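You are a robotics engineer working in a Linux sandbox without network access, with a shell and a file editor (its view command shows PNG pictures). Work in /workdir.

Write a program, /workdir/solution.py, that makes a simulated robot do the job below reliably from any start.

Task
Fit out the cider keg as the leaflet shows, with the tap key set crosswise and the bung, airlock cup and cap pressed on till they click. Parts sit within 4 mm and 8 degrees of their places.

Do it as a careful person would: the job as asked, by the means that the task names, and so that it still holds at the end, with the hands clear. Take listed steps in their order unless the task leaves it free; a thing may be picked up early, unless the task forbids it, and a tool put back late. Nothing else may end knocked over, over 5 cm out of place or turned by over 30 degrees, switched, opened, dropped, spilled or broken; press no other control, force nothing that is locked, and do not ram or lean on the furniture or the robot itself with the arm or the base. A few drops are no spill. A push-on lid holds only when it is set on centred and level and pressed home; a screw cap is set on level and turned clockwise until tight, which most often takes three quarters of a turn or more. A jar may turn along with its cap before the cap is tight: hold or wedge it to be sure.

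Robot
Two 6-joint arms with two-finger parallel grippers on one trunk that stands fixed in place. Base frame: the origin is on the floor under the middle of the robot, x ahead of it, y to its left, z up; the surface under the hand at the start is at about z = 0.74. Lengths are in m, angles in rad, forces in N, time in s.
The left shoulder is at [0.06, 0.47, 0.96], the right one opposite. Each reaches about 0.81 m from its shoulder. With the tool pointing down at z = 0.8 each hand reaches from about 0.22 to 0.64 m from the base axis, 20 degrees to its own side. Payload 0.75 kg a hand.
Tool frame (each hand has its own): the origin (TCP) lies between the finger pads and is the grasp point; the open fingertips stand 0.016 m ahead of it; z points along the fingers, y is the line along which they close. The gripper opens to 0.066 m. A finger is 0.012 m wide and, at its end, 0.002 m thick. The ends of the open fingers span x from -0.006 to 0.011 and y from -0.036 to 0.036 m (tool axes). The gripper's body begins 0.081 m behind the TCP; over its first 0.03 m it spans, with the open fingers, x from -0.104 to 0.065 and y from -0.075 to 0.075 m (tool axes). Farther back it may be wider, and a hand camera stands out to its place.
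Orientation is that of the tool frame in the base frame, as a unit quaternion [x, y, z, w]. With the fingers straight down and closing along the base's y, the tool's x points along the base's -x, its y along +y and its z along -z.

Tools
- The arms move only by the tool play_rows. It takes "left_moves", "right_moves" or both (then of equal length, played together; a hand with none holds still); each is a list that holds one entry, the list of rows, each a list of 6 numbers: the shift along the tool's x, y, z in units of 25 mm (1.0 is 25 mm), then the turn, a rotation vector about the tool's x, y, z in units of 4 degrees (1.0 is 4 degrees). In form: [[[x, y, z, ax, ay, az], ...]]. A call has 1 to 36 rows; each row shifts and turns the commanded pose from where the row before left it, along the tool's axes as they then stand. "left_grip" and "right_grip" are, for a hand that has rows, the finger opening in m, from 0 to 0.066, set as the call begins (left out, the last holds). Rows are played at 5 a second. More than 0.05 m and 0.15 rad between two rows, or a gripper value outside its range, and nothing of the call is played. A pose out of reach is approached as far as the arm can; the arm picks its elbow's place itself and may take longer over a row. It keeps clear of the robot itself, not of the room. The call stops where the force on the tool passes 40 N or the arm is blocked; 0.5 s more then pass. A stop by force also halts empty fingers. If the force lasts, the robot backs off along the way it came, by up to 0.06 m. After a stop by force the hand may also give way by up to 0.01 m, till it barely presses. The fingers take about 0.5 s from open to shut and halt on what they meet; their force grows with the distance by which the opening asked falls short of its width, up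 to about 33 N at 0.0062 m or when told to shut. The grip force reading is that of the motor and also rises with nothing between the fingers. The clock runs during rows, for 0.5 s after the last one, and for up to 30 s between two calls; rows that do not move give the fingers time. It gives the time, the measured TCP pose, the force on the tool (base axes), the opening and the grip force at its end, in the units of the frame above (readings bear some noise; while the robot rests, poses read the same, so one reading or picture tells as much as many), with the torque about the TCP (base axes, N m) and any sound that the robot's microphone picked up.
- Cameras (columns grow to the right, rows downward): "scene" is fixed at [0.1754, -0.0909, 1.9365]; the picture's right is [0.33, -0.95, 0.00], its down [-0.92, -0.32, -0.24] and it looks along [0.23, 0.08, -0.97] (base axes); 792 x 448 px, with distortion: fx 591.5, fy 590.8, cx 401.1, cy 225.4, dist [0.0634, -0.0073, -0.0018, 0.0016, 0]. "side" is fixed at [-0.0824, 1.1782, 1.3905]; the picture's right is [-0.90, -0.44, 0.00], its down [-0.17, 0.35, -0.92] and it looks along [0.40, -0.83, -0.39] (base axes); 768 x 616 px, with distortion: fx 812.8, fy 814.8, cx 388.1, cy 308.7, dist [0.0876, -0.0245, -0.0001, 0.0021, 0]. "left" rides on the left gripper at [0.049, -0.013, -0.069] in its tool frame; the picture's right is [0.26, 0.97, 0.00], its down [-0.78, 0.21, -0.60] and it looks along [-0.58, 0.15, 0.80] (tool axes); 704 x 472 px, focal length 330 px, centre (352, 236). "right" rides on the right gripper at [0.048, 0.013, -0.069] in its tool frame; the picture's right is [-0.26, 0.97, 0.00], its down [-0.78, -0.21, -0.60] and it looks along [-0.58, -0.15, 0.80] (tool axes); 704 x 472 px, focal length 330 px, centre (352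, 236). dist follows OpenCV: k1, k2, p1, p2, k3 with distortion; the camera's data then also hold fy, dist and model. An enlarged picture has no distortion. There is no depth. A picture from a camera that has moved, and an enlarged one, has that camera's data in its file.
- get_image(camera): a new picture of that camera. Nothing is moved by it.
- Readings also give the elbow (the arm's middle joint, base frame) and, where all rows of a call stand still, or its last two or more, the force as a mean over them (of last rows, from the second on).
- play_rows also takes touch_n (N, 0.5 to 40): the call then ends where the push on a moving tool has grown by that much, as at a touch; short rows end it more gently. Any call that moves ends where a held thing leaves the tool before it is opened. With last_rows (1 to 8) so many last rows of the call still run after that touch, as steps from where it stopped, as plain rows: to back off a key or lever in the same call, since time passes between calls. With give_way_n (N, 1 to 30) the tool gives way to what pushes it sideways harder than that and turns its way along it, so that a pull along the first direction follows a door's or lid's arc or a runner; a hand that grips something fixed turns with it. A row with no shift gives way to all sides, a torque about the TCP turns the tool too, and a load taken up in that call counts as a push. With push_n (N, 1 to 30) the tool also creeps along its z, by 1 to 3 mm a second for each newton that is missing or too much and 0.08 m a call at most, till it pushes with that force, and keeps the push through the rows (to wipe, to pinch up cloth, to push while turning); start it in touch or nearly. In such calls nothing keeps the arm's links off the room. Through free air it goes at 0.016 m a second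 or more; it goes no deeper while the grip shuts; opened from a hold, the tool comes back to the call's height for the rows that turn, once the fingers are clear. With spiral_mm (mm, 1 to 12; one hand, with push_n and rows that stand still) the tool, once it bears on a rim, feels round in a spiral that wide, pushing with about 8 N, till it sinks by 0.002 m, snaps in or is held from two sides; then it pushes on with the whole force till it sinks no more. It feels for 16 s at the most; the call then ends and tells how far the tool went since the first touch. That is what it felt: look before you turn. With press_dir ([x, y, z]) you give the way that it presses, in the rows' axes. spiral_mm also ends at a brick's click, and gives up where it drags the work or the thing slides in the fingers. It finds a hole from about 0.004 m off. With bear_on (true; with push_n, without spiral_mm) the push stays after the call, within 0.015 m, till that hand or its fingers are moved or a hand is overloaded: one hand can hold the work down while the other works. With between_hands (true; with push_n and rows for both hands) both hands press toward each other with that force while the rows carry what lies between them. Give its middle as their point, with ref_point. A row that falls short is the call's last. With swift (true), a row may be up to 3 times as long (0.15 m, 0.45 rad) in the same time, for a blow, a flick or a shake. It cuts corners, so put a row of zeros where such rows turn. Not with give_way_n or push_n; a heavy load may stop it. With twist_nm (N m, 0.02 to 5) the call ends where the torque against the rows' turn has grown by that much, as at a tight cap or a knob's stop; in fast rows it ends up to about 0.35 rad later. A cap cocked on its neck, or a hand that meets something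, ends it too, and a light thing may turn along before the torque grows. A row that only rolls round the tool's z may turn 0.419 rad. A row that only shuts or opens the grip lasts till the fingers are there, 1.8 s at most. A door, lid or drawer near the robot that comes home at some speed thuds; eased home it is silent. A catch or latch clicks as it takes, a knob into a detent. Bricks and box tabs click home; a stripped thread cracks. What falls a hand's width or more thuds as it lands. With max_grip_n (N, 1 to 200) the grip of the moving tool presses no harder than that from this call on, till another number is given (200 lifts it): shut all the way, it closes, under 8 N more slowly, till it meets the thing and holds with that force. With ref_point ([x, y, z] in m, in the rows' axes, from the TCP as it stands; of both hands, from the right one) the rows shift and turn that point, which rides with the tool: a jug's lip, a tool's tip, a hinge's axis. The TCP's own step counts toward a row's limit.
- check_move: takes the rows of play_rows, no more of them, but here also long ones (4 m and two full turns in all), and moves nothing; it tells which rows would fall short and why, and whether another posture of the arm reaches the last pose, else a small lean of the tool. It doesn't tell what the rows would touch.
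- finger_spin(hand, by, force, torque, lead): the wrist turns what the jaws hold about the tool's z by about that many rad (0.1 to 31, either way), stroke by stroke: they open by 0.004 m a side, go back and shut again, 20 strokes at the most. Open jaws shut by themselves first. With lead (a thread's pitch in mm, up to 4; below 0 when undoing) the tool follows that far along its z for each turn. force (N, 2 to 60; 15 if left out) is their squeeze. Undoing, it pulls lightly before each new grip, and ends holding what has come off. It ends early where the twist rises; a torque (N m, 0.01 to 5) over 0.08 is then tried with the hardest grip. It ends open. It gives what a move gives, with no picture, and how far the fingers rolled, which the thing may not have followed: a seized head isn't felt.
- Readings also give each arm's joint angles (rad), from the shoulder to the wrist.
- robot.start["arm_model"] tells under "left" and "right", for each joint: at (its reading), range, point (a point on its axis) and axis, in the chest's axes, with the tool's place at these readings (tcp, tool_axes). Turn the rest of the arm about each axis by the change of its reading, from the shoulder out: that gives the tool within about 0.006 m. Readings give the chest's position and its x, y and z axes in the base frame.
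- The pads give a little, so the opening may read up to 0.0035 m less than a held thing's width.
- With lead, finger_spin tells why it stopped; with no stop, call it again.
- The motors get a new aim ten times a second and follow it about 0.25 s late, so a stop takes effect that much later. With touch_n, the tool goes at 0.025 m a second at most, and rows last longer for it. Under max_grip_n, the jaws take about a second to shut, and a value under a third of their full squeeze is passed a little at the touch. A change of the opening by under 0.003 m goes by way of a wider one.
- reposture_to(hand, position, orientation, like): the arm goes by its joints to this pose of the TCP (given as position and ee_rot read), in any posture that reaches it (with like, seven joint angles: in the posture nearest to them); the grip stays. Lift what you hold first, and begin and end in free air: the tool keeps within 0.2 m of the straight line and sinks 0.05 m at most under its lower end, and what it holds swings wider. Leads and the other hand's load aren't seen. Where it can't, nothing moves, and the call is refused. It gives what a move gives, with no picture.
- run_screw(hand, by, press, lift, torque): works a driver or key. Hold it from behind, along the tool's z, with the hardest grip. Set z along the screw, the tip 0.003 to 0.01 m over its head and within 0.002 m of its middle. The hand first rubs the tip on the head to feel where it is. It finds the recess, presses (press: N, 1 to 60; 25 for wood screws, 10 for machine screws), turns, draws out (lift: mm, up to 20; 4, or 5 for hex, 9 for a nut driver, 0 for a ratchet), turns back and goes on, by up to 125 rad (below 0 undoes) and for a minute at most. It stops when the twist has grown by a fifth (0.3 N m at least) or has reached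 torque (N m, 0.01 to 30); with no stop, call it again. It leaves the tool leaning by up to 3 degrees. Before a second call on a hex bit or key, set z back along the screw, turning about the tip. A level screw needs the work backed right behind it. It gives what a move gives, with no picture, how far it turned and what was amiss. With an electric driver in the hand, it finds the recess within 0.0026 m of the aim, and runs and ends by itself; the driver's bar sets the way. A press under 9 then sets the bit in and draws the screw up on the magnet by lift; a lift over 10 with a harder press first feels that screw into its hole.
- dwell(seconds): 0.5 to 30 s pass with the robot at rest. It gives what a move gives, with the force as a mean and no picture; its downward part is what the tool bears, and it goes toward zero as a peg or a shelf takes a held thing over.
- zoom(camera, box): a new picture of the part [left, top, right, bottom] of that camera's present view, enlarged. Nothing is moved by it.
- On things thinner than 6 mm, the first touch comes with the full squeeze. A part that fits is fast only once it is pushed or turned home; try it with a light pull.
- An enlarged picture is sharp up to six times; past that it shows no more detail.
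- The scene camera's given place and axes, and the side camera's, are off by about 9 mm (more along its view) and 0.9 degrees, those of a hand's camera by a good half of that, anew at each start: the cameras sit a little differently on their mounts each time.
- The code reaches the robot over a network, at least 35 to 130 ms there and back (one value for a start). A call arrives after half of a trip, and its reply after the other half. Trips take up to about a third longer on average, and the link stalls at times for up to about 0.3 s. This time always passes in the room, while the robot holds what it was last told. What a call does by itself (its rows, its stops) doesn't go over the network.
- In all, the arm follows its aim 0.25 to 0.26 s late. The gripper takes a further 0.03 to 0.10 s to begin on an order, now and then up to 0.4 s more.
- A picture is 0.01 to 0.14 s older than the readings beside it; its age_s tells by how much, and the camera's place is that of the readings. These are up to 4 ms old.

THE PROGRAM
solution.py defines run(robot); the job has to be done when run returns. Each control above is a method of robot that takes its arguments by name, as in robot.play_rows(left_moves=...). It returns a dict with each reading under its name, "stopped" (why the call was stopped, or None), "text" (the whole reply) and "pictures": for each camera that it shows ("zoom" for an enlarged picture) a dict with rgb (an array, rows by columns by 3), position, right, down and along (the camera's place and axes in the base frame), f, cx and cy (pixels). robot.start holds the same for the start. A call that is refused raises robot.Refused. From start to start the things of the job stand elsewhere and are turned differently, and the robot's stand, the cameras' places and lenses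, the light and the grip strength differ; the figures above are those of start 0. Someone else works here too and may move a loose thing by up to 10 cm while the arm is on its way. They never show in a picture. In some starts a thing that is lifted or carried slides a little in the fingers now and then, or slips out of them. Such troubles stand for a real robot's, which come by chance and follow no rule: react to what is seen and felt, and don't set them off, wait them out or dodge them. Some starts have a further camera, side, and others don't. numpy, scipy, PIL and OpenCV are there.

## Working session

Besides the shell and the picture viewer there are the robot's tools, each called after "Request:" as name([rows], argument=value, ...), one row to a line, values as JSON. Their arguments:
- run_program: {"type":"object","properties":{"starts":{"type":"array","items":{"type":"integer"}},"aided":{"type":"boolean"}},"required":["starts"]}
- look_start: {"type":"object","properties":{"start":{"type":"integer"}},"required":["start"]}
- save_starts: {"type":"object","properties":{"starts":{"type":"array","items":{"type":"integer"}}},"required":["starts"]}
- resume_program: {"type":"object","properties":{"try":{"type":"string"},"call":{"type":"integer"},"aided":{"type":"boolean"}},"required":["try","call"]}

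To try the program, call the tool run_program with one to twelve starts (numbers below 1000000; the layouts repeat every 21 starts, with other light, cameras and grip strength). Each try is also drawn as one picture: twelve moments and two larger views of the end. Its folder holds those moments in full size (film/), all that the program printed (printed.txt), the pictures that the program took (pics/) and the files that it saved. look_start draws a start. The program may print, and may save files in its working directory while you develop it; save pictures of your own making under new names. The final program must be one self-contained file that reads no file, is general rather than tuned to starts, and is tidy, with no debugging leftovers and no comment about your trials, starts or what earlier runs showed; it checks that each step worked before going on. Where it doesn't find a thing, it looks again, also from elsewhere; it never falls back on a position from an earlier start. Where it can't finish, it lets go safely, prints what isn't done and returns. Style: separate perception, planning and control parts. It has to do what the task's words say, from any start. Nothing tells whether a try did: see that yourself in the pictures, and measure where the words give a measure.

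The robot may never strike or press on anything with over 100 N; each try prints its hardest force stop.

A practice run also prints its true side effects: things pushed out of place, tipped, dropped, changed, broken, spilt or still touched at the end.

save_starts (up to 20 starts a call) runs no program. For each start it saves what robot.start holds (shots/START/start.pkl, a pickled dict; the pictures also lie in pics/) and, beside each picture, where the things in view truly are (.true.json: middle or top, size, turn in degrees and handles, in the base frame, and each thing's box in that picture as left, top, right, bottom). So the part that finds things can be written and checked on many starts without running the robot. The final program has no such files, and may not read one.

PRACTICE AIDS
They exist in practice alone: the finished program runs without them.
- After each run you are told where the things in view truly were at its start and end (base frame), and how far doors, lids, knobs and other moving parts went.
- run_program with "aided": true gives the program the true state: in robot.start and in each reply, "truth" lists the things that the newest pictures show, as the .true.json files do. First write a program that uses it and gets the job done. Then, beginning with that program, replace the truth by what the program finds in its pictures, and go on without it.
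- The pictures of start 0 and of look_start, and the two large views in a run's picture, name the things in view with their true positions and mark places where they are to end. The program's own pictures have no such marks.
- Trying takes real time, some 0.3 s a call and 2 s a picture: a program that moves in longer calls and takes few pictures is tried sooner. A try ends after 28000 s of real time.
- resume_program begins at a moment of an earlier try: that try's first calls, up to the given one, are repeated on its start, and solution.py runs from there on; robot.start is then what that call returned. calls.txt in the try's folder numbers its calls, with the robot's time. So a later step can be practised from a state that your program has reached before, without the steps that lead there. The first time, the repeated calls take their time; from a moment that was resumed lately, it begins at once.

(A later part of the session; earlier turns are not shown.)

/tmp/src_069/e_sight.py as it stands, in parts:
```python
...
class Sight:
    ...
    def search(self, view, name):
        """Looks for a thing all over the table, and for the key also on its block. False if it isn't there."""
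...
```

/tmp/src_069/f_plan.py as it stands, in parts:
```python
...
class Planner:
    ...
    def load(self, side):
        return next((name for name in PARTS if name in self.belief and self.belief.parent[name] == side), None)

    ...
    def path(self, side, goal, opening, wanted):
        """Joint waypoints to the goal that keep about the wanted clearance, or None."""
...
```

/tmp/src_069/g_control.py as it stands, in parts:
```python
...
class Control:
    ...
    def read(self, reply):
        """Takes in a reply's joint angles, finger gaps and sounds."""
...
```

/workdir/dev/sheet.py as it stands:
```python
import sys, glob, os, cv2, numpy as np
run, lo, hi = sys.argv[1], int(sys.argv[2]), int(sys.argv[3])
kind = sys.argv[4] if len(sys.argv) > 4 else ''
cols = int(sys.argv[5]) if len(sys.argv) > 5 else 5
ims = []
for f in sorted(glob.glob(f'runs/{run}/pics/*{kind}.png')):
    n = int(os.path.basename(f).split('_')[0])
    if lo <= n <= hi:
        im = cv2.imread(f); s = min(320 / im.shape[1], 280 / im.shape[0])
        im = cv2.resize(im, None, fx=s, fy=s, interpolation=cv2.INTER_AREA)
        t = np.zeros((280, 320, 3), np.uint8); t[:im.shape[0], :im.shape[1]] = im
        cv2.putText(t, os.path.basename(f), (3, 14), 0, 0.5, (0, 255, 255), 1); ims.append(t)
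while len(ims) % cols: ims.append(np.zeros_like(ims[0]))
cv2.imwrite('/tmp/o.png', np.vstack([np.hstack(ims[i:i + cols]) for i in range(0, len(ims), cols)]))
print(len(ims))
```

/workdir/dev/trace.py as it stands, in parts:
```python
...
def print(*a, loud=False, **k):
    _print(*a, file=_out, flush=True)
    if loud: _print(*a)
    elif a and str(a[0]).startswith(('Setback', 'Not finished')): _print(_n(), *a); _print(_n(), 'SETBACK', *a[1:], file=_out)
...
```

View /tmp/o.png

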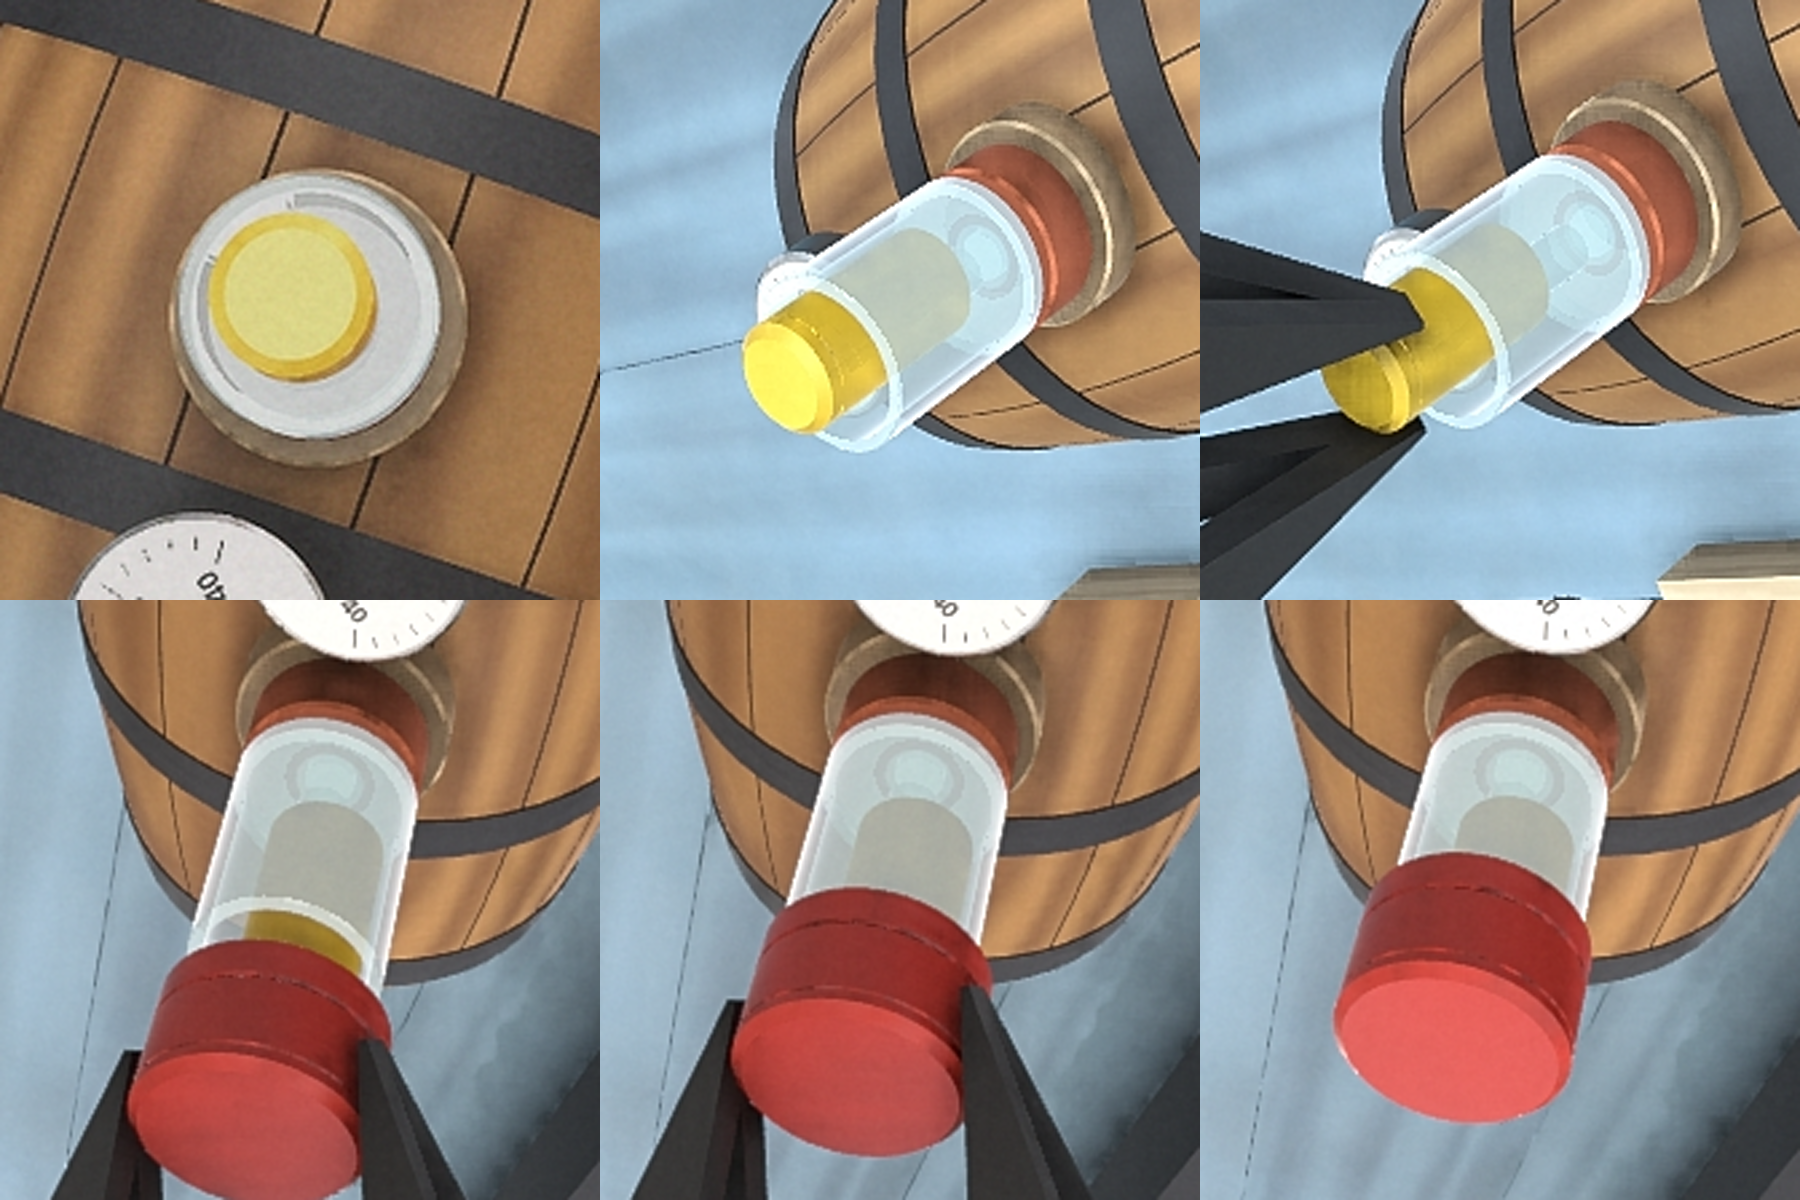

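Request:
run_program(starts=[315,316,317,318,319,320,321,322,323,324,325,326])

```text
start 315: the program ran to its end; ended at 480 s after 349 calls; force stops 0; side effects: none; picture: runs/070_start315/film.png
truly, at the start (base frame, m): oak keg middle [0.424, 0.105, 0.831], turned -160.0 degrees; tap key middle [0.545, 0.334, 0.811], turned -112.0 degrees; dial thermometer middle [0.291, 0.416, 0.778], turned -178.0 degrees; airlock bell middle [0.446, -0.281, 0.763], turned 42.0 degrees; bored bung middle [0.403, 0.336, 0.755], turned -109.0 degrees; airlock cup middle [0.323, -0.269, 0.779], turned -42.0 degrees; airlock cap middle [0.434, -0.351, 0.753], turned -129.0 degrees; low fitting block middle [0.54, -0.2, 0.754], turned -90.0 degrees
truly, at the end (base frame, m): oak keg middle [0.424, 0.105, 0.831], turned -160.0 degrees; tap key middle [0.317, 0.065, 0.815], turned -70.0 degrees; dial thermometer middle [0.499, 0.132, 0.901], turned 37.0 degrees; airlock bell middle [0.45, 0.115, 0.973], turned 152.0 degrees; bored bung middle [0.45, 0.114, 0.918], turned -41.0 degrees; airlock cup middle [0.45, 0.114, 0.951], turned 77.0 degrees; airlock cap middle [0.45, 0.115, 0.99], turned 1.0 degrees

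start 316: the program ran to its end; ended at 525 s after 394 calls; force stops 0; side effects: none; picture: runs/070_start316/film.png
truly, at the start (base frame, m): oak keg middle [0.389, 0.052, 0.831], turned -133.0 degrees; tap key middle [0.619, 0.217, 0.811], turned -115.0 degrees; dial thermometer middle [0.656, 0.155, 0.778], turned 153.0 degrees; airlock bell middle [0.573, -0.348, 0.763], turned 146.0 degrees; bored bung middle [0.393, 0.358, 0.755], turned 50.0 degrees; airlock cup middle [0.626, 0.025, 0.779], turned -132.0 degrees; airlock cap middle [0.457, -0.339, 0.753], turned -56.0 degrees; low fitting block middle [0.54, -0.2, 0.754], turned -90.0 degrees
truly, at the end (base frame, m): oak keg middle [0.389, 0.052, 0.831], turned -133.0 degrees; tap key middle [0.311, -0.031, 0.815], turned -42.0 degrees; dial thermometer middle [0.443, 0.11, 0.901], turned -149.0 degrees; airlock bell middle [0.407, 0.073, 0.973], turned 132.0 degrees; bored bung middle [0.407, 0.072, 0.918], turned -14.0 degrees; airlock cup middle [0.407, 0.072, 0.951], turned -75.0 degrees; airlock cap middle [0.407, 0.072, 0.99], turned -110.0 degrees

start 317: the program ran to its end; ended at 516 s after 386 calls; force stops 0; side effects: none; picture: runs/070_start317/film.png
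truly, at the start (base frame, m): oak keg middle [0.47, -0.101, 0.831], turned 52.0 degrees; tap key middle [0.638, 0.147, 0.811], turned -64.0 degrees; dial thermometer middle [0.476, 0.417, 0.778], turned -38.0 degrees; airlock bell middle [0.456, -0.295, 0.763], turned -92.0 degrees; bored bung middle [0.427, 0.088, 0.755], turned -91.0 degrees; airlock cup middle [0.588, -0.422, 0.779], turned 28.0 degrees; airlock cap middle [0.379, -0.354, 0.753], turned 96.0 degrees; low fitting block middle [0.54, -0.3, 0.754], turned -90.0 degrees
truly, at the end (base frame, m): oak keg middle [0.47, -0.101, 0.831], turned 52.0 degrees; tap key middle [0.54, -0.011, 0.815], turned -38.0 degrees; dial thermometer middle [0.421, -0.164, 0.901], turned -152.0 degrees; airlock bell middle [0.456, -0.123, 0.973], turned -141.0 degrees; bored bung middle [0.453, -0.123, 0.918], turned -101.0 degrees; airlock cup middle [0.453, -0.123, 0.951], turned 13.0 degrees; airlock cap middle [0.453, -0.123, 0.99], turned 20.0 degrees

start 318: the program ran to its end; ended at 492 s after 357 calls; force stops 0; side effects: none; picture: runs/070_start318/film.png
truly, at the start (base frame, m): oak keg middle [0.382, 0.025, 0.831], turned 103.0 degrees; tap key middle [0.579, 0.273, 0.811], turned -97.0 degrees; dial thermometer middle [0.605, 0.214, 0.778], turned -75.0 degrees; airlock bell middle [0.555, -0.126, 0.763], turned 78.0 degrees; bored bung middle [0.397, 0.309, 0.755], turned -70.0 degrees; airlock cup middle [0.554, -0.074, 0.779], turned -13.0 degrees; airlock cap middle [0.54, -0.419, 0.753], turned 30.0 degrees; tall fitting block middle [0.583, 0.306, 0.776], turned -97.0 degrees
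truly, at the end (base frame, m): oak keg middle [0.382, 0.025, 0.831], turned 103.0 degrees; tap key middle [0.356, 0.137, 0.815], turned -166.0 degrees; dial thermometer middle [0.399, -0.053, 0.901], turned 148.0 degrees; airlock bell middle [0.388, -0.001, 0.973], turned 62.0 degrees; bored bung middle [0.388, -0.002, 0.918], turned -178.0 degrees; airlock cup middle [0.388, -0.002, 0.951], turned -30.0 degrees; airlock cap middle [0.388, -0.002, 0.99], turned 142.0 degrees

start 319: the program ran to its end; ended at 520 s after 394 calls; force stops 0; side effects: none; picture: runs/070_start319/film.png
truly, at the start (base frame, m): oak keg middle [0.421, -0.026, 0.831], turned -13.0 degrees; tap key middle [0.536, 0.133, 0.811], turned -88.0 degrees; dial thermometer middle [0.347, 0.213, 0.778], turned 114.0 degrees; airlock bell middle [0.638, -0.097, 0.763], turned 5.0 degrees; bored bung middle [0.69, 0.22, 0.755], turned 104.0 degrees; airlock cup middle [0.592, -0.393, 0.779], turned -5.0 degrees; airlock cap middle [0.403, -0.236, 0.753], turned -53.0 degrees
truly, at the end (base frame, m): oak keg middle [0.421, -0.026, 0.831], turned -13.0 degrees; tap key middle [0.533, -0.051, 0.815], turned -103.0 degrees; dial thermometer middle [0.344, -0.008, 0.901], turned -18.0 degrees; airlock bell middle [0.395, -0.019, 0.973], turned 21.0 degrees; bored bung middle [0.394, -0.02, 0.918], turned 91.0 degrees; airlock cup middle [0.394, -0.02, 0.951], turned 93.0 degrees; airlock cap middle [0.394, -0.02, 0.99], turned -108.0 degrees

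start 320: the program ran to its end; ended at 571 s after 431 calls; force stops 0; side effects: none; picture: runs/070_start320/film.png
truly, at the start (base frame, m): oak keg middle [0.37, -0.064, 0.831], turned 3.0 degrees; tap key middle [0.626, 0.135, 0.811], turned -93.0 degrees; dial thermometer middle [0.343, 0.226, 0.778], turned -76.0 degrees; airlock bell middle [0.501, 0.127, 0.763], turned -32.0 degrees; bored bung middle [0.473, 0.281, 0.755], turned -10.0 degrees; airlock cup middle [0.494, -0.185, 0.779], turned 8.0 degrees; airlock cap middle [0.372, -0.249, 0.753], turned 27.0 degrees; tall fitting block middle [0.627, 0.168, 0.776], turned -93.0 degrees
truly, at the end (base frame, m): oak keg middle [0.37, -0.064, 0.831], turned 3.0 degrees; tap key middle [0.484, -0.059, 0.815], turned -89.0 degrees; dial thermometer middle [0.291, -0.067, 0.901], turned -130.0 degrees; airlock bell middle [0.341, -0.066, 0.973], turned -20.0 degrees; bored bung middle [0.342, -0.065, 0.918], turned -76.0 degrees; airlock cup middle [0.342, -0.065, 0.951], turned -19.0 degrees; airlock cap middle [0.342, -0.065, 0.99], turned -30.0 degrees
Setback: the thermometer is not where it was

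start 321: the program ran to its end; ended at 510 s after 393 calls; force stops 0; side effects: none; picture: runs/070_start321/film.png
truly, at the start (base frame, m): oak keg middle [0.383, -0.084, 0.831], turned -6.0 degrees; tap key middle [0.546, 0.287, 0.811], turned -74.0 degrees; dial thermometer middle [0.365, 0.322, 0.778], turned -133.0 degrees; airlock bell middle [0.589, -0.106, 0.763], turned -64.0 degrees; bored bung middle [0.601, 0.108, 0.755], turned 83.0 degrees; airlock cup middle [0.585, -0.417, 0.779], turned 128.0 degrees; airlock cap middle [0.411, -0.267, 0.753], turned 26.0 degrees; tall fitting block middle [0.537, 0.318, 0.776], turned -74.0 degrees; low fitting block middle [0.54, -0.25, 0.754], turned -90.0 degrees
truly, at the end (base frame, m): oak keg middle [0.383, -0.084, 0.831], turned -6.0 degrees; tap key middle [0.497, -0.097, 0.815], turned -97.0 degrees; dial thermometer middle [0.305, -0.076, 0.901], turned -76.0 degrees; airlock bell middle [0.355, -0.08, 0.973], turned -59.0 degrees; bored bung middle [0.356, -0.081, 0.918], turned 76.0 degrees; airlock cup middle [0.356, -0.081, 0.951], turned -138.0 degrees; airlock cap middle [0.356, -0.082, 0.99], turned -40.0 degrees

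start 322: the program ran to its end; ended at 483 s after 373 calls; force stops 0; side effects: none; picture: runs/070_start322/film.png
truly, at the start (base frame, m): oak keg middle [0.351, 0.017, 0.831], turned 99.0 degrees; tap key middle [0.604, 0.274, 0.811], turned -95.0 degrees; dial thermometer middle [0.624, 0.468, 0.778], turned -15.0 degrees; airlock bell middle [0.567, 0.201, 0.763], turned -171.0 degrees; bored bung middle [0.312, 0.233, 0.755], turned -143.0 degrees; airlock cup middle [0.512, 0.127, 0.779], turned 22.0 degrees; airlock cap middle [0.444, -0.27, 0.753], turned -114.0 degrees; low fitting block middle [0.54, -0.15, 0.754], turned -90.0 degrees; tall fitting block middle [0.607, 0.307, 0.776], turned -95.0 degrees; leaflet middle [0.729, -0.138, 0.873], turned -90.0 degrees
truly, at the end (base frame, m): oak keg middle [0.351, 0.017, 0.831], turned 99.0 degrees; tap key middle [0.334, 0.131, 0.815], turned -171.0 degrees; dial thermometer middle [0.363, -0.06, 0.901], turned 42.0 degrees; airlock bell middle [0.355, -0.009, 0.973], turned 89.0 degrees; bored bung middle [0.355, -0.01, 0.918], turned -84.0 degrees; airlock cup middle [0.355, -0.01, 0.951], turned 41.0 degrees; airlock cap middle [0.355, -0.01, 0.99], turned -154.0 degrees

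start 323: the program ran to its end; ended at 531 s after 385 calls; force stops 0; side effects: none; picture: runs/070_start323/film.png
truly, at the start (base frame, m): oak keg middle [0.543, -0.035, 0.831], turned -66.0 degrees; tap key middle [0.535, 0.296, 0.811], turned -80.0 degrees; dial thermometer middle [0.461, 0.334, 0.778], turned 132.0 degrees; airlock bell middle [0.517, -0.291, 0.763], turned -22.0 degrees; bored bung middle [0.293, 0.251, 0.755], turned -171.0 degrees; airlock cup middle [0.343, -0.269, 0.779], turned 78.0 degrees; airlock cap middle [0.411, -0.258, 0.753], turned 58.0 degrees; tall fitting block middle [0.529, 0.329, 0.776], turned -80.0 degrees; low fitting block middle [0.59, -0.25, 0.754], turned -90.0 degrees
truly, at the end (base frame, m): oak keg middle [0.543, -0.035, 0.831], turned -66.0 degrees; tap key middle [0.589, -0.14, 0.815], turned -157.0 degrees; dial thermometer middle [0.511, 0.037, 0.901], turned -100.0 degrees; airlock bell middle [0.531, -0.01, 0.973], turned 69.0 degrees; bored bung middle [0.532, -0.01, 0.918], turned 91.0 degrees; airlock cup middle [0.532, -0.01, 0.951], turned -17.0 degrees; airlock cap middle [0.532, -0.01, 0.99], turned -13.0 degrees

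start 324: the program ran to its end; ended at 606 s after 412 calls; force stops 0; side effects: none; picture: runs/070_start324/film.png
truly, at the start (base frame, m): oak keg middle [0.577, 0.142, 0.831], turned 2.0 degrees; tap key middle [0.53, 0.333, 0.811], turned -117.0 degrees; dial thermometer middle [0.359, 0.506, 0.778], turned 151.0 degrees; airlock bell middle [0.501, -0.039, 0.763], turned 63.0 degrees; bored bung middle [0.355, 0.013, 0.755], turned 81.0 degrees; airlock cup middle [0.428, -0.029, 0.779], turned 54.0 degrees; airlock cap middle [0.435, -0.299, 0.753], turned 154.0 degrees; low fitting block middle [0.54, -0.2, 0.754], turned -90.0 degrees; tall fitting block middle [0.545, 0.363, 0.776], turned -117.0 degrees
truly, at the end (base frame, m): oak keg middle [0.575, 0.118, 0.831], turned 27.0 degrees; tap key middle [0.677, 0.17, 0.815], turned 117.0 degrees; dial thermometer middle [0.504, 0.082, 0.901], turned 77.0 degrees; airlock bell middle [0.551, 0.106, 0.973], turned 70.0 degrees; bored bung middle [0.551, 0.106, 0.918], turned 88.0 degrees; airlock cup middle [0.551, 0.106, 0.951], turned 51.0 degrees; airlock cap middle [0.55, 0.106, 0.99], turned 54.0 degrees

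start 325: the program ran to its end; ended at 537 s after 385 calls; force stops 0; side effects: none; picture: runs/070_start325/film.png
truly, at the start (base frame, m): oak keg middle [0.563, -0.198, 0.831], turned 111.0 degrees; tap key middle [0.636, 0.114, 0.811], turned -54.0 degrees; dial thermometer middle [0.34, 0.253, 0.778], turned -49.0 degrees; airlock bell middle [0.281, -0.212, 0.763], turned -13.0 degrees; bored bung middle [0.337, 0.148, 0.755], turned 55.0 degrees; airlock cup middle [0.376, -0.217, 0.779], turned 63.0 degrees; airlock cap middle [0.299, -0.331, 0.753], turned -130.0 degrees; tall fitting block middle [0.616, 0.14, 0.776], turned -54.0 degrees; low fitting block middle [0.54, -0.4, 0.754], turned -90.0 degrees
truly, at the end (base frame, m): oak keg middle [0.563, -0.198, 0.831], turned 111.0 degrees; tap key middle [0.522, -0.091, 0.815], turned -159.0 degrees; dial thermometer middle [0.592, -0.272, 0.901], turned 138.0 degrees; airlock bell middle [0.573, -0.224, 0.973], turned -112.0 degrees; bored bung middle [0.573, -0.223, 0.918], turned -44.0 degrees; airlock cup middle [0.573, -0.223, 0.951], turned -15.0 degrees; airlock cap middle [0.573, -0.223, 0.99], turned 131.0 degrees

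start 326: the program ran to its end; ended at 584 s after 416 calls; force stops 0; side effects: none; picture: runs/070_start326/film.png
truly, at the start (base frame, m): oak keg middle [0.526, 0.03, 0.831], turned -3.0 degrees; tap key middle [0.617, 0.168, 0.811], turned -90.0 degrees; dial thermometer middle [0.581, 0.508, 0.778], turned 136.0 degrees; airlock bell middle [0.395, -0.352, 0.763], turned -71.0 degrees; bored bung middle [0.392, 0.164, 0.755], turned -124.0 degrees; airlock cup middle [0.44, -0.11, 0.779], turned -145.0 degrees; airlock cap middle [0.283, -0.284, 0.753], turned 48.0 degrees; low fitting block middle [0.54, -0.2, 0.754], turned -90.0 degrees; tall fitting block middle [0.617, 0.201, 0.776], turned -90.0 degrees
truly, at the end (base frame, m): oak keg middle [0.531, 0.002, 0.831], turned -19.0 degrees; tap key middle [0.639, -0.036, 0.815], turned -109.0 degrees; dial thermometer middle [0.456, 0.028, 0.901], turned -45.0 degrees; airlock bell middle [0.505, 0.012, 0.973], turned 59.0 degrees; bored bung middle [0.505, 0.011, 0.918], turned 167.0 degrees; airlock cup middle [0.505, 0.011, 0.951], turned 156.0 degrees; airlock cap middle [0.505, 0.01, 0.99], turned -32.0 degrees
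```

```bash
cd /workdir && cat > /tmp/ends.py <<'EOF'
import numpy as np
# start: keg x y yaw | key x y yaw | thermometer | bell | bung | cup | cap   (mm, as reported)
R = """303 574 117 28 675 172 119 505 80 550 104 550 104 550 104 550 104
304 550 -112 110 511 -4 -159 577 -186 559 -138 559 -138 559 -138 559 -138
305 520 15 -19 629 -22 -111 446 41 493 25 494 24 494 24 494 24
306 529 -47 176 415 -38 -95 608 -53 556 -48 556 -49 556 -49 556 -49
307 587 -47 -87 593 -161 -177 583 33 585 -18 585 -19 585 -19 585 -20
308 414 181 -1 529 179 90 335 182 388 182 387 182 387 182 387 182
309 559 -77 -86 568 -191 -177 554 3 557 -49 558 -49 558 -49 557 -49
310 504 -28 19 612 10 108 429 -54 478 -37 478 -37 478 -37 478 -37
311 552 -54 -103 527 -166 -12 570 23 558 -28 558 -28 558 -28 559 -27
312 473 39 24 578 85 -66 401 7 448 28 448 28 448 28 449 28
313 482 109 8 596 125 -82 404 99 454 107 455 106 455 106 455 105
314 323 -66 99 305 48 -171 335 -144 325 -93 328 -93 328 -93 328 -93
315 424 105 -160 317 65 -70 499 132 450 115 450 114 450 114 450 115
316 389 52 -133 311 -31 -42 443 110 407 73 407 72 407 72 407 72
317 470 -101 52 540 -11 -38 421 -164 456 -123 453 -123 453 -123 453 -123
318 382 25 103 356 137 -166 399 -53 388 -1 388 -2 388 -2 388 -2
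319 421 -26 -13 533 -51 -103 344 -8 395 -19 394 -20 394 -20 394 -20
320 370 -64 3 484 -59 -89 291 -67 341 -66 342 -65 342 -65 342 -65
321 383 -84 -6 497 -97 -97 305 -76 355 -80 356 -81 356 -81 356 -82
322 351 17 99 334 131 -171 363 -60 355 -9 355 -10 355 -10 355 -10
323 543 -35 -66 589 -140 -157 511 37 531 -10 532 -10 532 -10 532 -10
324 575 118 27 677 170 117 504 82 551 106 551 106 551 106 550 106
325 563 -198 111 522 -91 -159 592 -272 573 -224 573 -223 573 -223 573 -223
326 531 2 -19 639 -36 -109 456 28 505 12 505 11 505 11 505 10"""
for l in R.splitlines():
    v = list(map(float, l.split())); s, kx, ky, yaw = v[:4]
    u = np.array([np.cos(np.radians(yaw)), np.sin(np.radians(yaw))]); o = np.array([kx, ky]) - 27.1 * u
    e = lambda p, x: np.linalg.norm(np.array(p) - o - x * u)
    print(int(s), "key %.1f %+d deg | thermo %.1f bell %.1f bung %.1f cup %.1f cap %.1f" % (
        e(v[4:6], 141.7), (v[6] - yaw) % 180 - 90, e(v[7:9], -51.8), e(v[9:11], 0), e(v[11:13], 0), e(v[13:15], 0), e(v[15:17], 0)))
EOF
python /tmp/ends.py; python dev/sheet.py 070_start317 300 380 zoom 6
```

```text
303 key 1.2 +1 deg | thermo 0.7 bell 0.3 bung 0.3 cup 0.3 cap 0.3
304 key 0.4 +1 deg | thermo 0.1 bell 0.6 bung 0.6 cup 0.6 cap 0.6
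305 key 0.7 -2 deg | thermo 0.7 bell 1.8 bung 0.4 cup 0.4 cap 0.4
306 key 1.1 -1 deg | thermo 0.6 bell 0.9 bung 0.1 cup 0.1 cap 0.1
307 key 0.4 +0 deg | thermo 1.2 bell 2.0 bung 1.1 cup 1.1 cap 0.6
308 key 0.4 +1 deg | thermo 0.4 bell 1.2 bung 0.5 cup 0.5 cap 0.5
309 key 1.1 -1 deg | thermo 1.4 bell 1.0 bung 1.3 cup 1.3 cap 1.0
310 key 0.8 -1 deg | thermo 0.5 bell 0.4 bung 0.4 cup 0.4 cap 0.4
311 key 0.8 +1 deg | thermo 0.3 bell 0.4 bung 0.4 cup 0.4 cap 1.1
312 key 0.7 +0 deg | thermo 0.1 bell 0.2 bung 0.2 cup 0.2 cap 0.8
313 key 0.5 +0 deg | thermo 1.0 bell 2.1 bung 0.8 cup 0.8 cap 0.3
314 key 0.8 +0 deg | thermo 0.4 bell 2.3 bung 0.8 cup 0.8 cap 0.8
315 key 1.1 +0 deg | thermo 0.9 bell 0.9 bung 0.6 cup 0.6 cap 0.9
316 key 0.8 +1 deg | thermo 0.4 bell 1.3 bung 0.5 cup 0.5 cap 0.5
317 key 0.6 +0 deg | thermo 0.9 bell 2.8 bung 0.7 cup 0.7 cap 0.7
318 key 0.4 +1 deg | thermo 1.3 bell 0.4 bung 0.6 cup 0.6 cap 0.6
319 key 0.8 +0 deg | thermo 0.3 bell 1.0 bung 0.6 cup 0.6 cap 0.6
320 key 1.1 -2 deg | thermo 1.1 bell 2.0 bung 1.0 cup 1.0 cap 1.0
321 key 1.0 -1 deg | thermo 0.5 bell 1.6 bung 0.2 cup 0.2 cap 0.8
322 key 1.2 +0 deg | thermo 1.0 bell 0.8 bung 0.3 cup 0.3 cap 0.3
323 key 0.7 -1 deg | thermo 0.1 bell 1.0 bung 0.2 cup 0.2 cap 0.2
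324 key 0.1 +0 deg | thermo 0.7 bell 0.3 bung 0.3 cup 0.3 cap 0.9
325 key 0.1 +0 deg | thermo 0.8 bell 0.8 bung 0.4 cup 0.4 cap 0.4
326 key 0.8 +0 deg | thermo 0.5 bell 1.2 bung 0.4 cup 0.4 cap 0.9
36
```

```bash
cd /workdir && python - <<'EOF'
import glob, os, json, cv2, numpy as np
rows=[]
for run in ('069_start309','070_start320'):
    fs=sorted(glob.glob(f'runs/{run}/pics/*.png'))
    # whole-table scene views (widest zooms of the scene camera)
    out=[]
    for f in fs:
        j=json.load(open(f[:-4]+'.json'))
        if j['position'][2]>1.6 and j['f']<900: out.append(os.path.basename(f))
    print(run,out)
EOF
```

```text
069_start309 ['000_scene.png', '004_zoom.png', '006_zoom.png', '137_zoom.png', '139_zoom.png', '158_zoom.png', '160_zoom.png', '238_zoom.png', '240_zoom.png', '294_zoom.png', '296_zoom.png', '366_zoom.png', '368_zoom.png', '417_zoom.png', '419_zoom.png', '476_zoom.png', '478_zoom.png']
070_start320 ['000_scene.png', '004_zoom.png', '006_zoom.png', '120_zoom.png', '122_zoom.png', '142_zoom.png', '144_zoom.png', '213_zoom.png', '215_zoom.png', '266_zoom.png', '268_zoom.png', '338_zoom.png', '340_zoom.png', '387_zoom.png', '389_zoom.png', '467_zoom.png', '469_zoom.png']
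```

```bash
cd /workdir && python - <<'EOF'
import glob, os, json, cv2, numpy as np
def tile(f,label):
    im=cv2.imread(f); s=min(380/im.shape[1],250/im.shape[0]); im=cv2.resize(im,None,fx=s,fy=s,interpolation=cv2.INTER_AREA)
    t=np.zeros((250,380,3),np.uint8); t[:im.shape[0],:im.shape[1]]=im; cv2.putText(t,label,(3,14),0,0.5,(0,255,255),1); return t
rows=[]
for run,lo,hi in (('069_start309',137,158),('070_start320',120,142)):
    fs=[f for f in sorted(glob.glob(f'runs/{run}/pics/*.png')) if lo<=int(os.path.basename(f)[:3])<=hi]
    hand=[f for f in fs if json.load(open(f[:-4]+'.json'))['position'][2]<1.6]
    sel=[fs[0]]+hand[:3]+[fs[-1]]
    ts=[tile(f,run[-3:]+' '+os.path.basename(f)) for f in sel]
    while len(ts)<5: ts.append(np.zeros_like(ts[0]))
    rows.append(np.hstack(ts))
cv2.imwrite('/tmp/o.png',np.vstack(rows)); print('ok')
EOF
```

```text
ok
```

View /tmp/o.png

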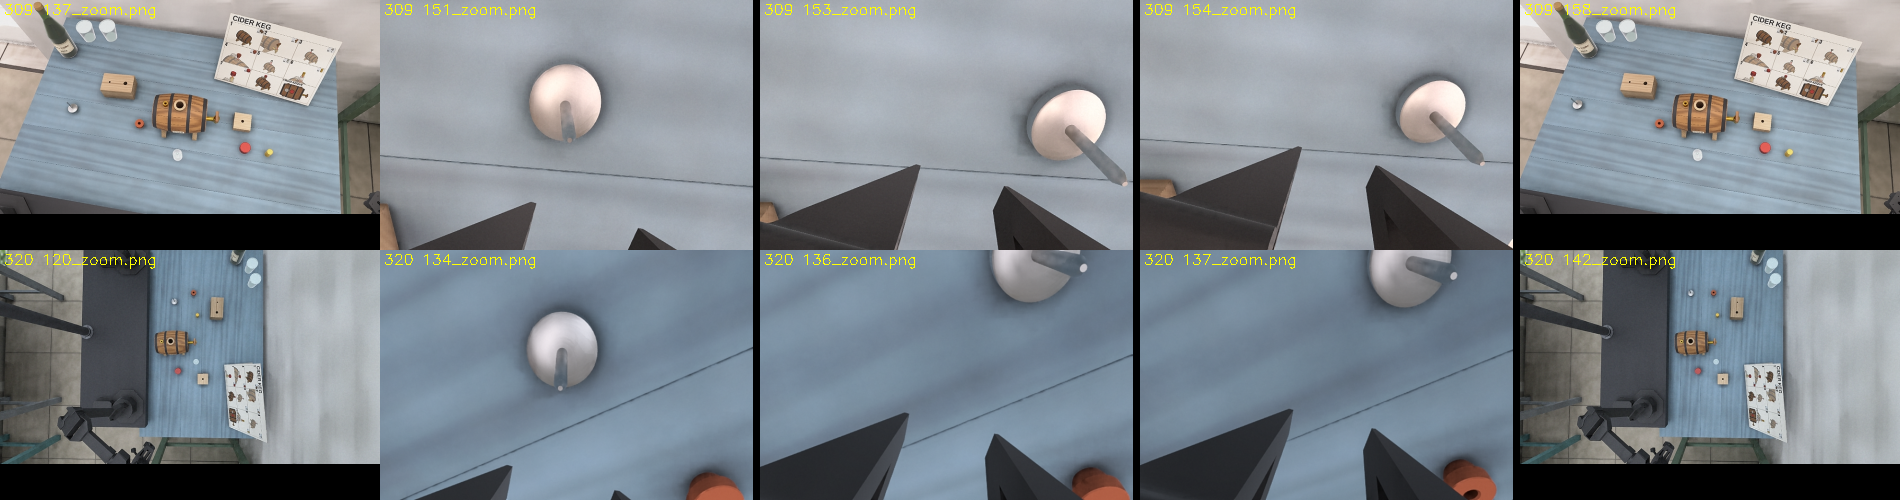

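```bash
cd /workdir && python - <<'EOF'
import glob, os, json, cv2, numpy as np
def pics(run):
    return [(int(os.path.basename(f).split('_')[0]),f,json.load(open(f[:-4]+'.json'))) for f in sorted(glob.glob(f'runs/{run}/pics/*.png'))]
for d in sorted(glob.glob('runs/069_start*')+glob.glob('runs/070_start*')):
    run=os.path.basename(d); P=pics(run)
    marks=[n for n,f,j in P if j['position'][2]>1.6 and j['f']<900 and n>0]
    marks=[m for i,m in enumerate(marks) if i==0 or m-marks[i-1]>4]
    print(run,marks,np.diff(marks).tolist())
EOF
```

```text
069_start303 [4, 71, 136, 208, 258, 328, 379, 456] [67, 65, 72, 50, 70, 51, 77]
069_start304 [4, 34, 149, 223, 267, 327, 365, 417] [30, 115, 74, 44, 60, 38, 52]
069_start305 [4, 67, 95, 191, 202, 273, 322, 403, 454, 516] [63, 28, 96, 11, 71, 49, 81, 51, 62]
069_start306 [5, 98, 195, 250, 317, 368, 429] [93, 97, 55, 67, 51, 61]
069_start307 [4, 139, 211, 261, 331, 380, 441] [135, 72, 50, 70, 49, 61]
069_start308 [4, 95, 158, 183, 234, 299, 347, 412] [91, 63, 25, 51, 65, 48, 65]
069_start309 [4, 137, 158, 238, 294, 366, 417, 476] [133, 21, 80, 56, 72, 51, 59]
069_start310 [4, 117, 187, 208, 264, 336, 382, 443] [113, 70, 21, 56, 72, 46, 61]
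069_start311 [4, 141, 213, 265, 325, 373, 434] [137, 72, 52, 60, 48, 61]
069_start312 [4, 74, 131, 187, 238, 307, 355, 416] [70, 57, 56, 51, 69, 48, 61]
069_start313 [4, 49, 98, 159, 231, 280, 352, 401, 461] [45, 49, 61, 72, 49, 72, 49, 60]
069_start314 [4, 101, 175, 226, 291, 341, 360, 422] [97, 74, 51, 65, 50, 19, 62]
070_start315 [4, 94, 170, 220, 287, 330, 383] [90, 76, 50, 67, 43, 53]
070_start316 [4, 75, 159, 212, 261, 324, 368, 428] [71, 84, 53, 49, 63, 44, 60]
070_start317 [4, 103, 176, 236, 303, 353, 423] [99, 73, 60, 67, 50, 70]
070_start318 [4, 93, 165, 215, 288, 336, 392] [89, 72, 50, 73, 48, 56]
070_start319 [4, 125, 196, 251, 321, 369, 430] [121, 71, 55, 70, 48, 61]
070_start320 [4, 120, 142, 213, 266, 338, 387, 467] [116, 22, 71, 53, 72, 49, 80]
070_start321 [4, 124, 195, 255, 318, 366, 428] [120, 71, 60, 63, 48, 62]
070_start322 [4, 95, 168, 219, 288, 346, 408] [91, 73, 51, 69, 58, 62]
070_start323 [4, 120, 199, 249, 311, 357, 420] [116, 79, 50, 62, 46, 63]
070_start324 [4, 70, 127, 204, 254, 323, 372, 449] [66, 57, 77, 50, 69, 49, 77]
070_start325 [4, 114, 187, 237, 315, 363, 420] [110, 73, 50, 78, 48, 57]
070_start326 [4, 68, 154, 225, 277, 341, 390, 453] [64, 86, 71, 52, 64, 49, 63]
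```

```bash
cd /workdir && cat > /tmp/rows.py <<'EOF'
import glob, os, json, cv2, sys, numpy as np
def tile(f,label):
    im=cv2.imread(f); s=min(210/im.shape[1],145/im.shape[0]); im=cv2.resize(im,None,fx=s,fy=s,interpolation=cv2.INTER_AREA)
    t=np.zeros((145,210,3),np.uint8); t[:im.shape[0],:im.shape[1]]=im; cv2.putText(t,label,(3,12),0,0.42,(0,255,255),1); return t
rows=[]
for a in sys.argv[1:]:
    run,lo,hi=a.split(':'); lo,hi=int(lo),int(hi)
    fs=[f for f in sorted(glob.glob(f'runs/*_start{run}/pics/*_zoom.png')) if lo<=int(os.path.basename(f)[:3])<=hi]
    hand=[f for f in fs if json.load(open(f[:-4]+'.json'))['position'][2]<1.35]
    ts=[tile(f,run+' '+os.path.basename(f)[:3]) for f in hand[-9:]]
    while len(ts)<9: ts.append(np.zeros((145,210,3),np.uint8))
    rows.append(np.hstack(ts))
cv2.imwrite('/tmp/o.png',np.vstack(rows)); print('ok')
EOF
python /tmp/rows.py 303:379:456 320:387:467 324:372:449 317:353:423 305:322:403 322:288:346 325:237:315 308:158:183 310:187:208 304:4:34 313:4:49
```

```text
ok
```

View /tmp/o.png

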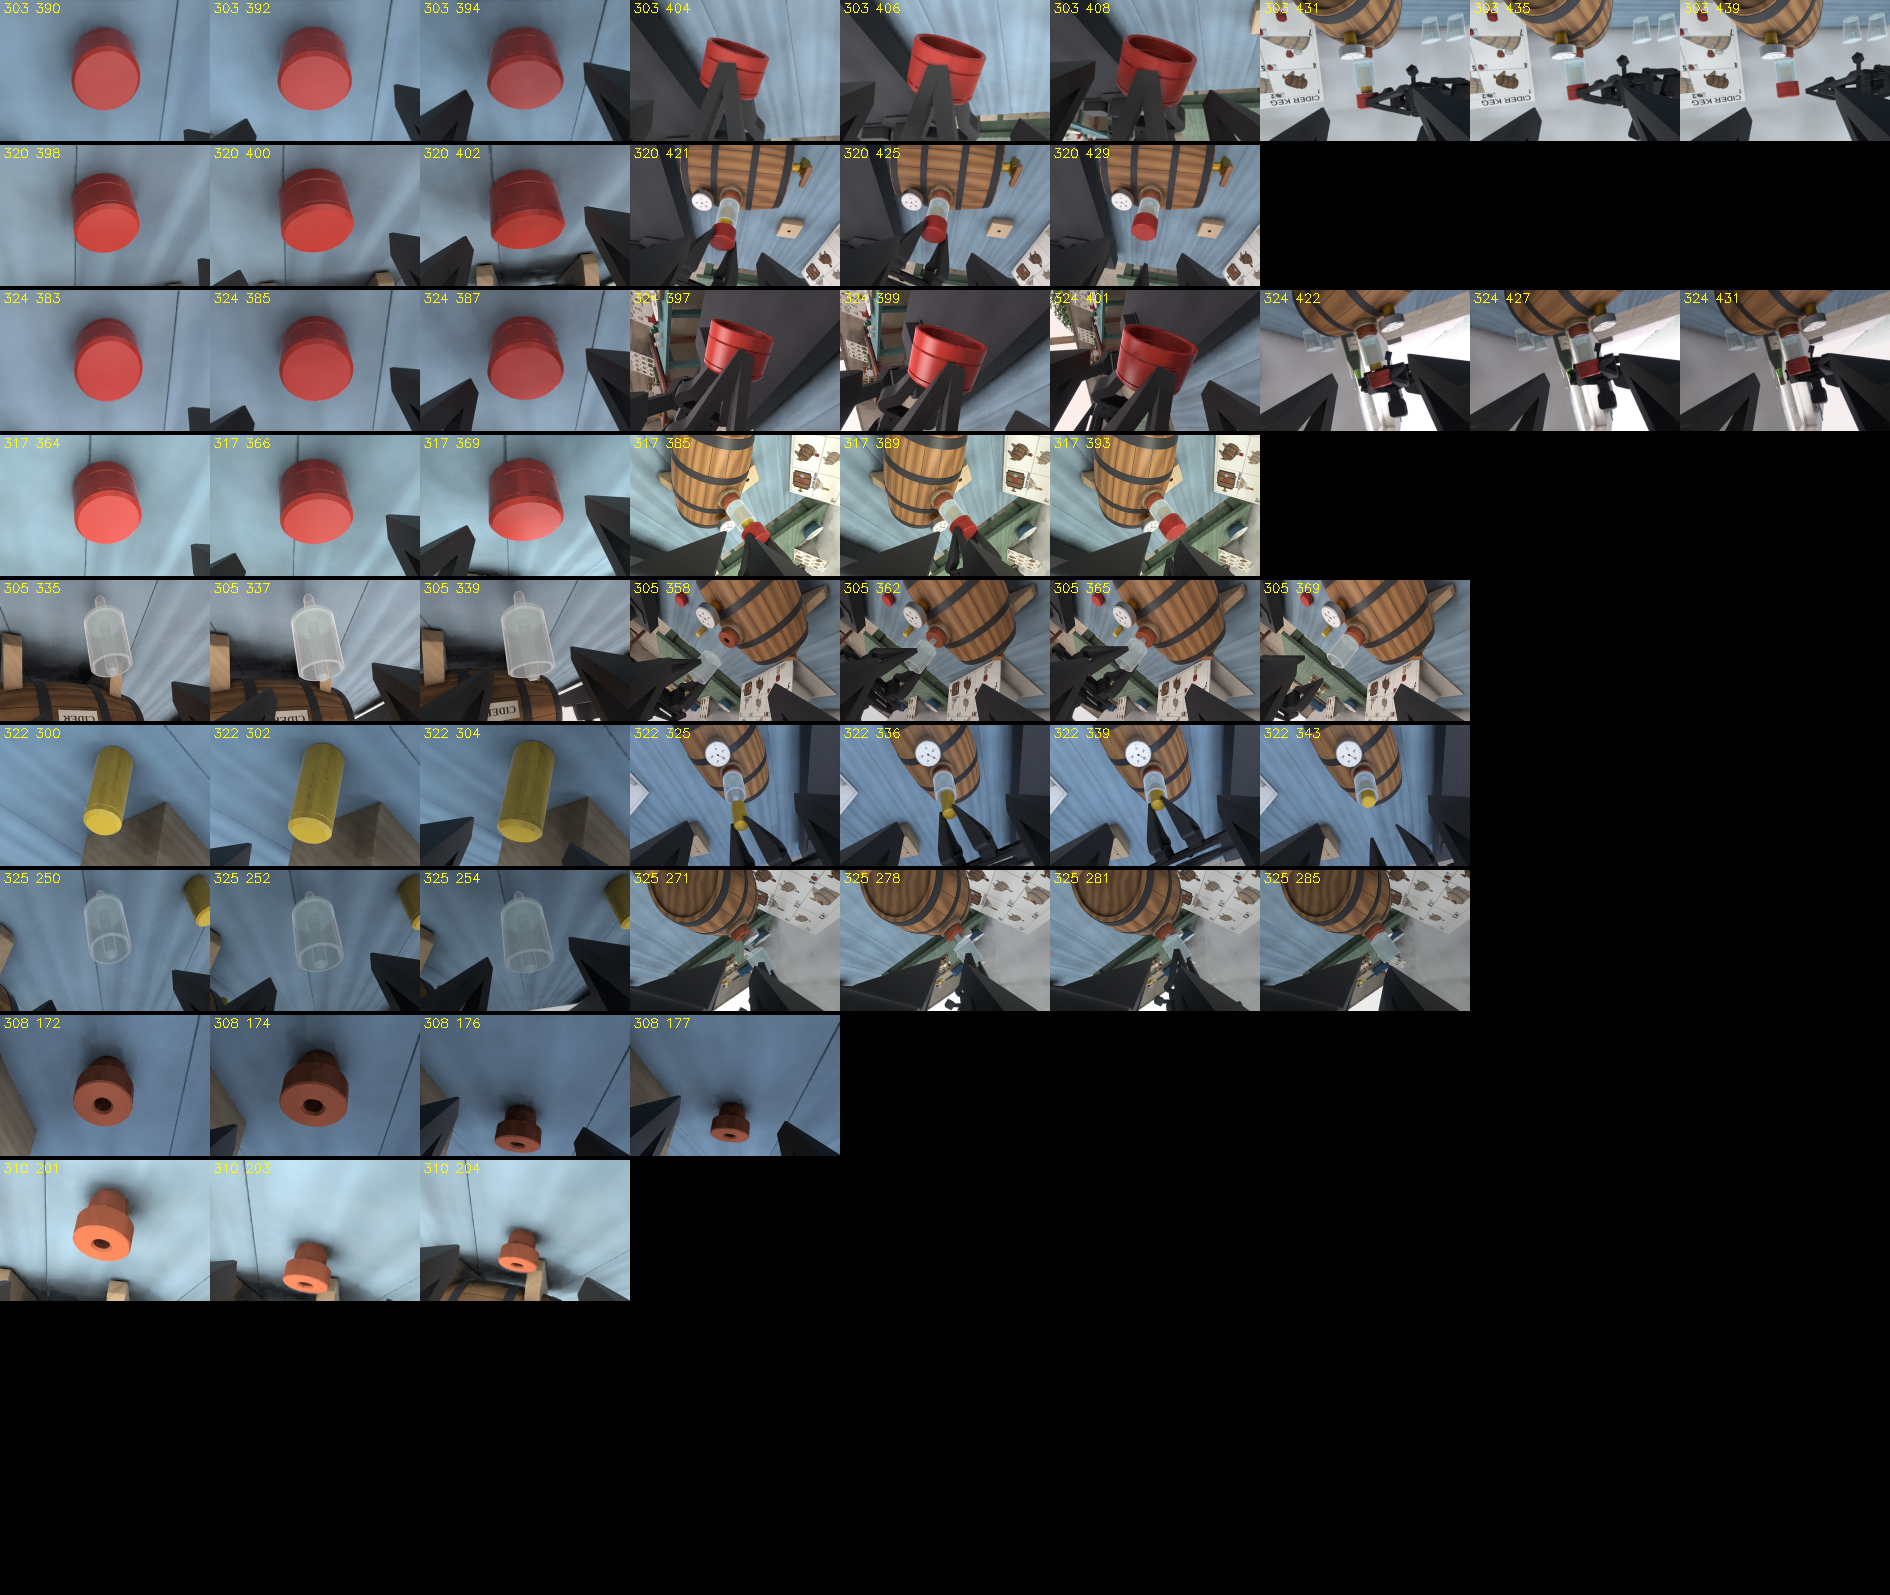

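```bash
cd /workdir && cat > /tmp/repress.py <<'EOF'
import glob, os, json, re, numpy as np
src=open('/tmp/ends.py').read(); R=re.search(r'R = """(.*?)"""',src,re.S).group(1)
ends={int(l.split()[0]):np.array(list(map(float,l.split()[11:13])))/1000 for l in R.splitlines()}
M={'left':([0.049,-0.013,-0.069],[[0.26,0.97,0],[-0.78,0.21,-0.60],[-0.58,0.15,0.80]]),
   'right':([0.048,0.013,-0.069],[[-0.26,0.97,0],[-0.78,-0.21,-0.60],[-0.58,-0.15,0.80]])}
for d in sorted(glob.glob('runs/069_start*')+glob.glob('runs/070_start*')):
    s=int(d[-3:]); hold=np.r_[ends[s],0.931]; hits=[]
    for f in sorted(glob.glob(d+'/pics/*.json')):
        n,kind=os.path.basename(f)[:-5].split('_')[:2]
        if kind not in M: continue
        j=json.load(open(f)); C=np.array([j['right'],j['down'],j['along']]).T; Rt=C@np.array(M[kind][1])
        pad=np.array(j['position'])-Rt@np.array(M[kind][0])+Rt@[0.0034,0,0.008]
        v=hold-pad; along=v@Rt[:,2]; off=np.linalg.norm(v-along*Rt[:,2])
        if off<0.016 and 0.005<along<0.035: hits.append(int(n))
    print(s,hits)
EOF
python /tmp/repress.py
```

```text
303 [237, 241, 246]
304 [260]
305 [306, 311, 394]
306 [238]
307 []
308 [221]
309 [282]
310 []
311 [253]
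312 [226]
313 []
314 [213]
315 [203, 208]
316 []
317 [223, 401]
318 [203]
319 [239]
320 [254, 457]
321 [233, 243]
322 [207]
323 [232, 236]
324 [241]
325 [225, 306]
326 [265]
```

```bash
cd /workdir && python - <<'EOF'
import glob, os, json, cv2, numpy as np
def tile(f,label):
    im=cv2.imread(f); s=min(470/im.shape[1],316/im.shape[0]); im=cv2.resize(im,None,fx=s,fy=s,interpolation=cv2.INTER_AREA)
    t=np.zeros((316,470,3),np.uint8); t[:im.shape[0],:im.shape[1]]=im; cv2.putText(t,label,(3,16),0,0.6,(0,255,255),1); return t
a=[tile(glob.glob(f'runs/*_start{s}/pics/{n}_*.png')[0],f'{s} {n}') for s,n in ((305,394),(317,401),(320,457),(325,306))]
b=[tile(glob.glob(f'runs/*_start{s}/pics/{n:03d}_*.png')[0],f'{s} {n}') for s,n in ((304,4),(304,34),(313,4),(313,49))]
cv2.imwrite('/tmp/o.png',np.vstack([np.hstack(a),np.hstack(b)])); print('ok')
EOF
cmp solution.py runs/070_start326/solution.py && echo same
```

```text
ok
same
```

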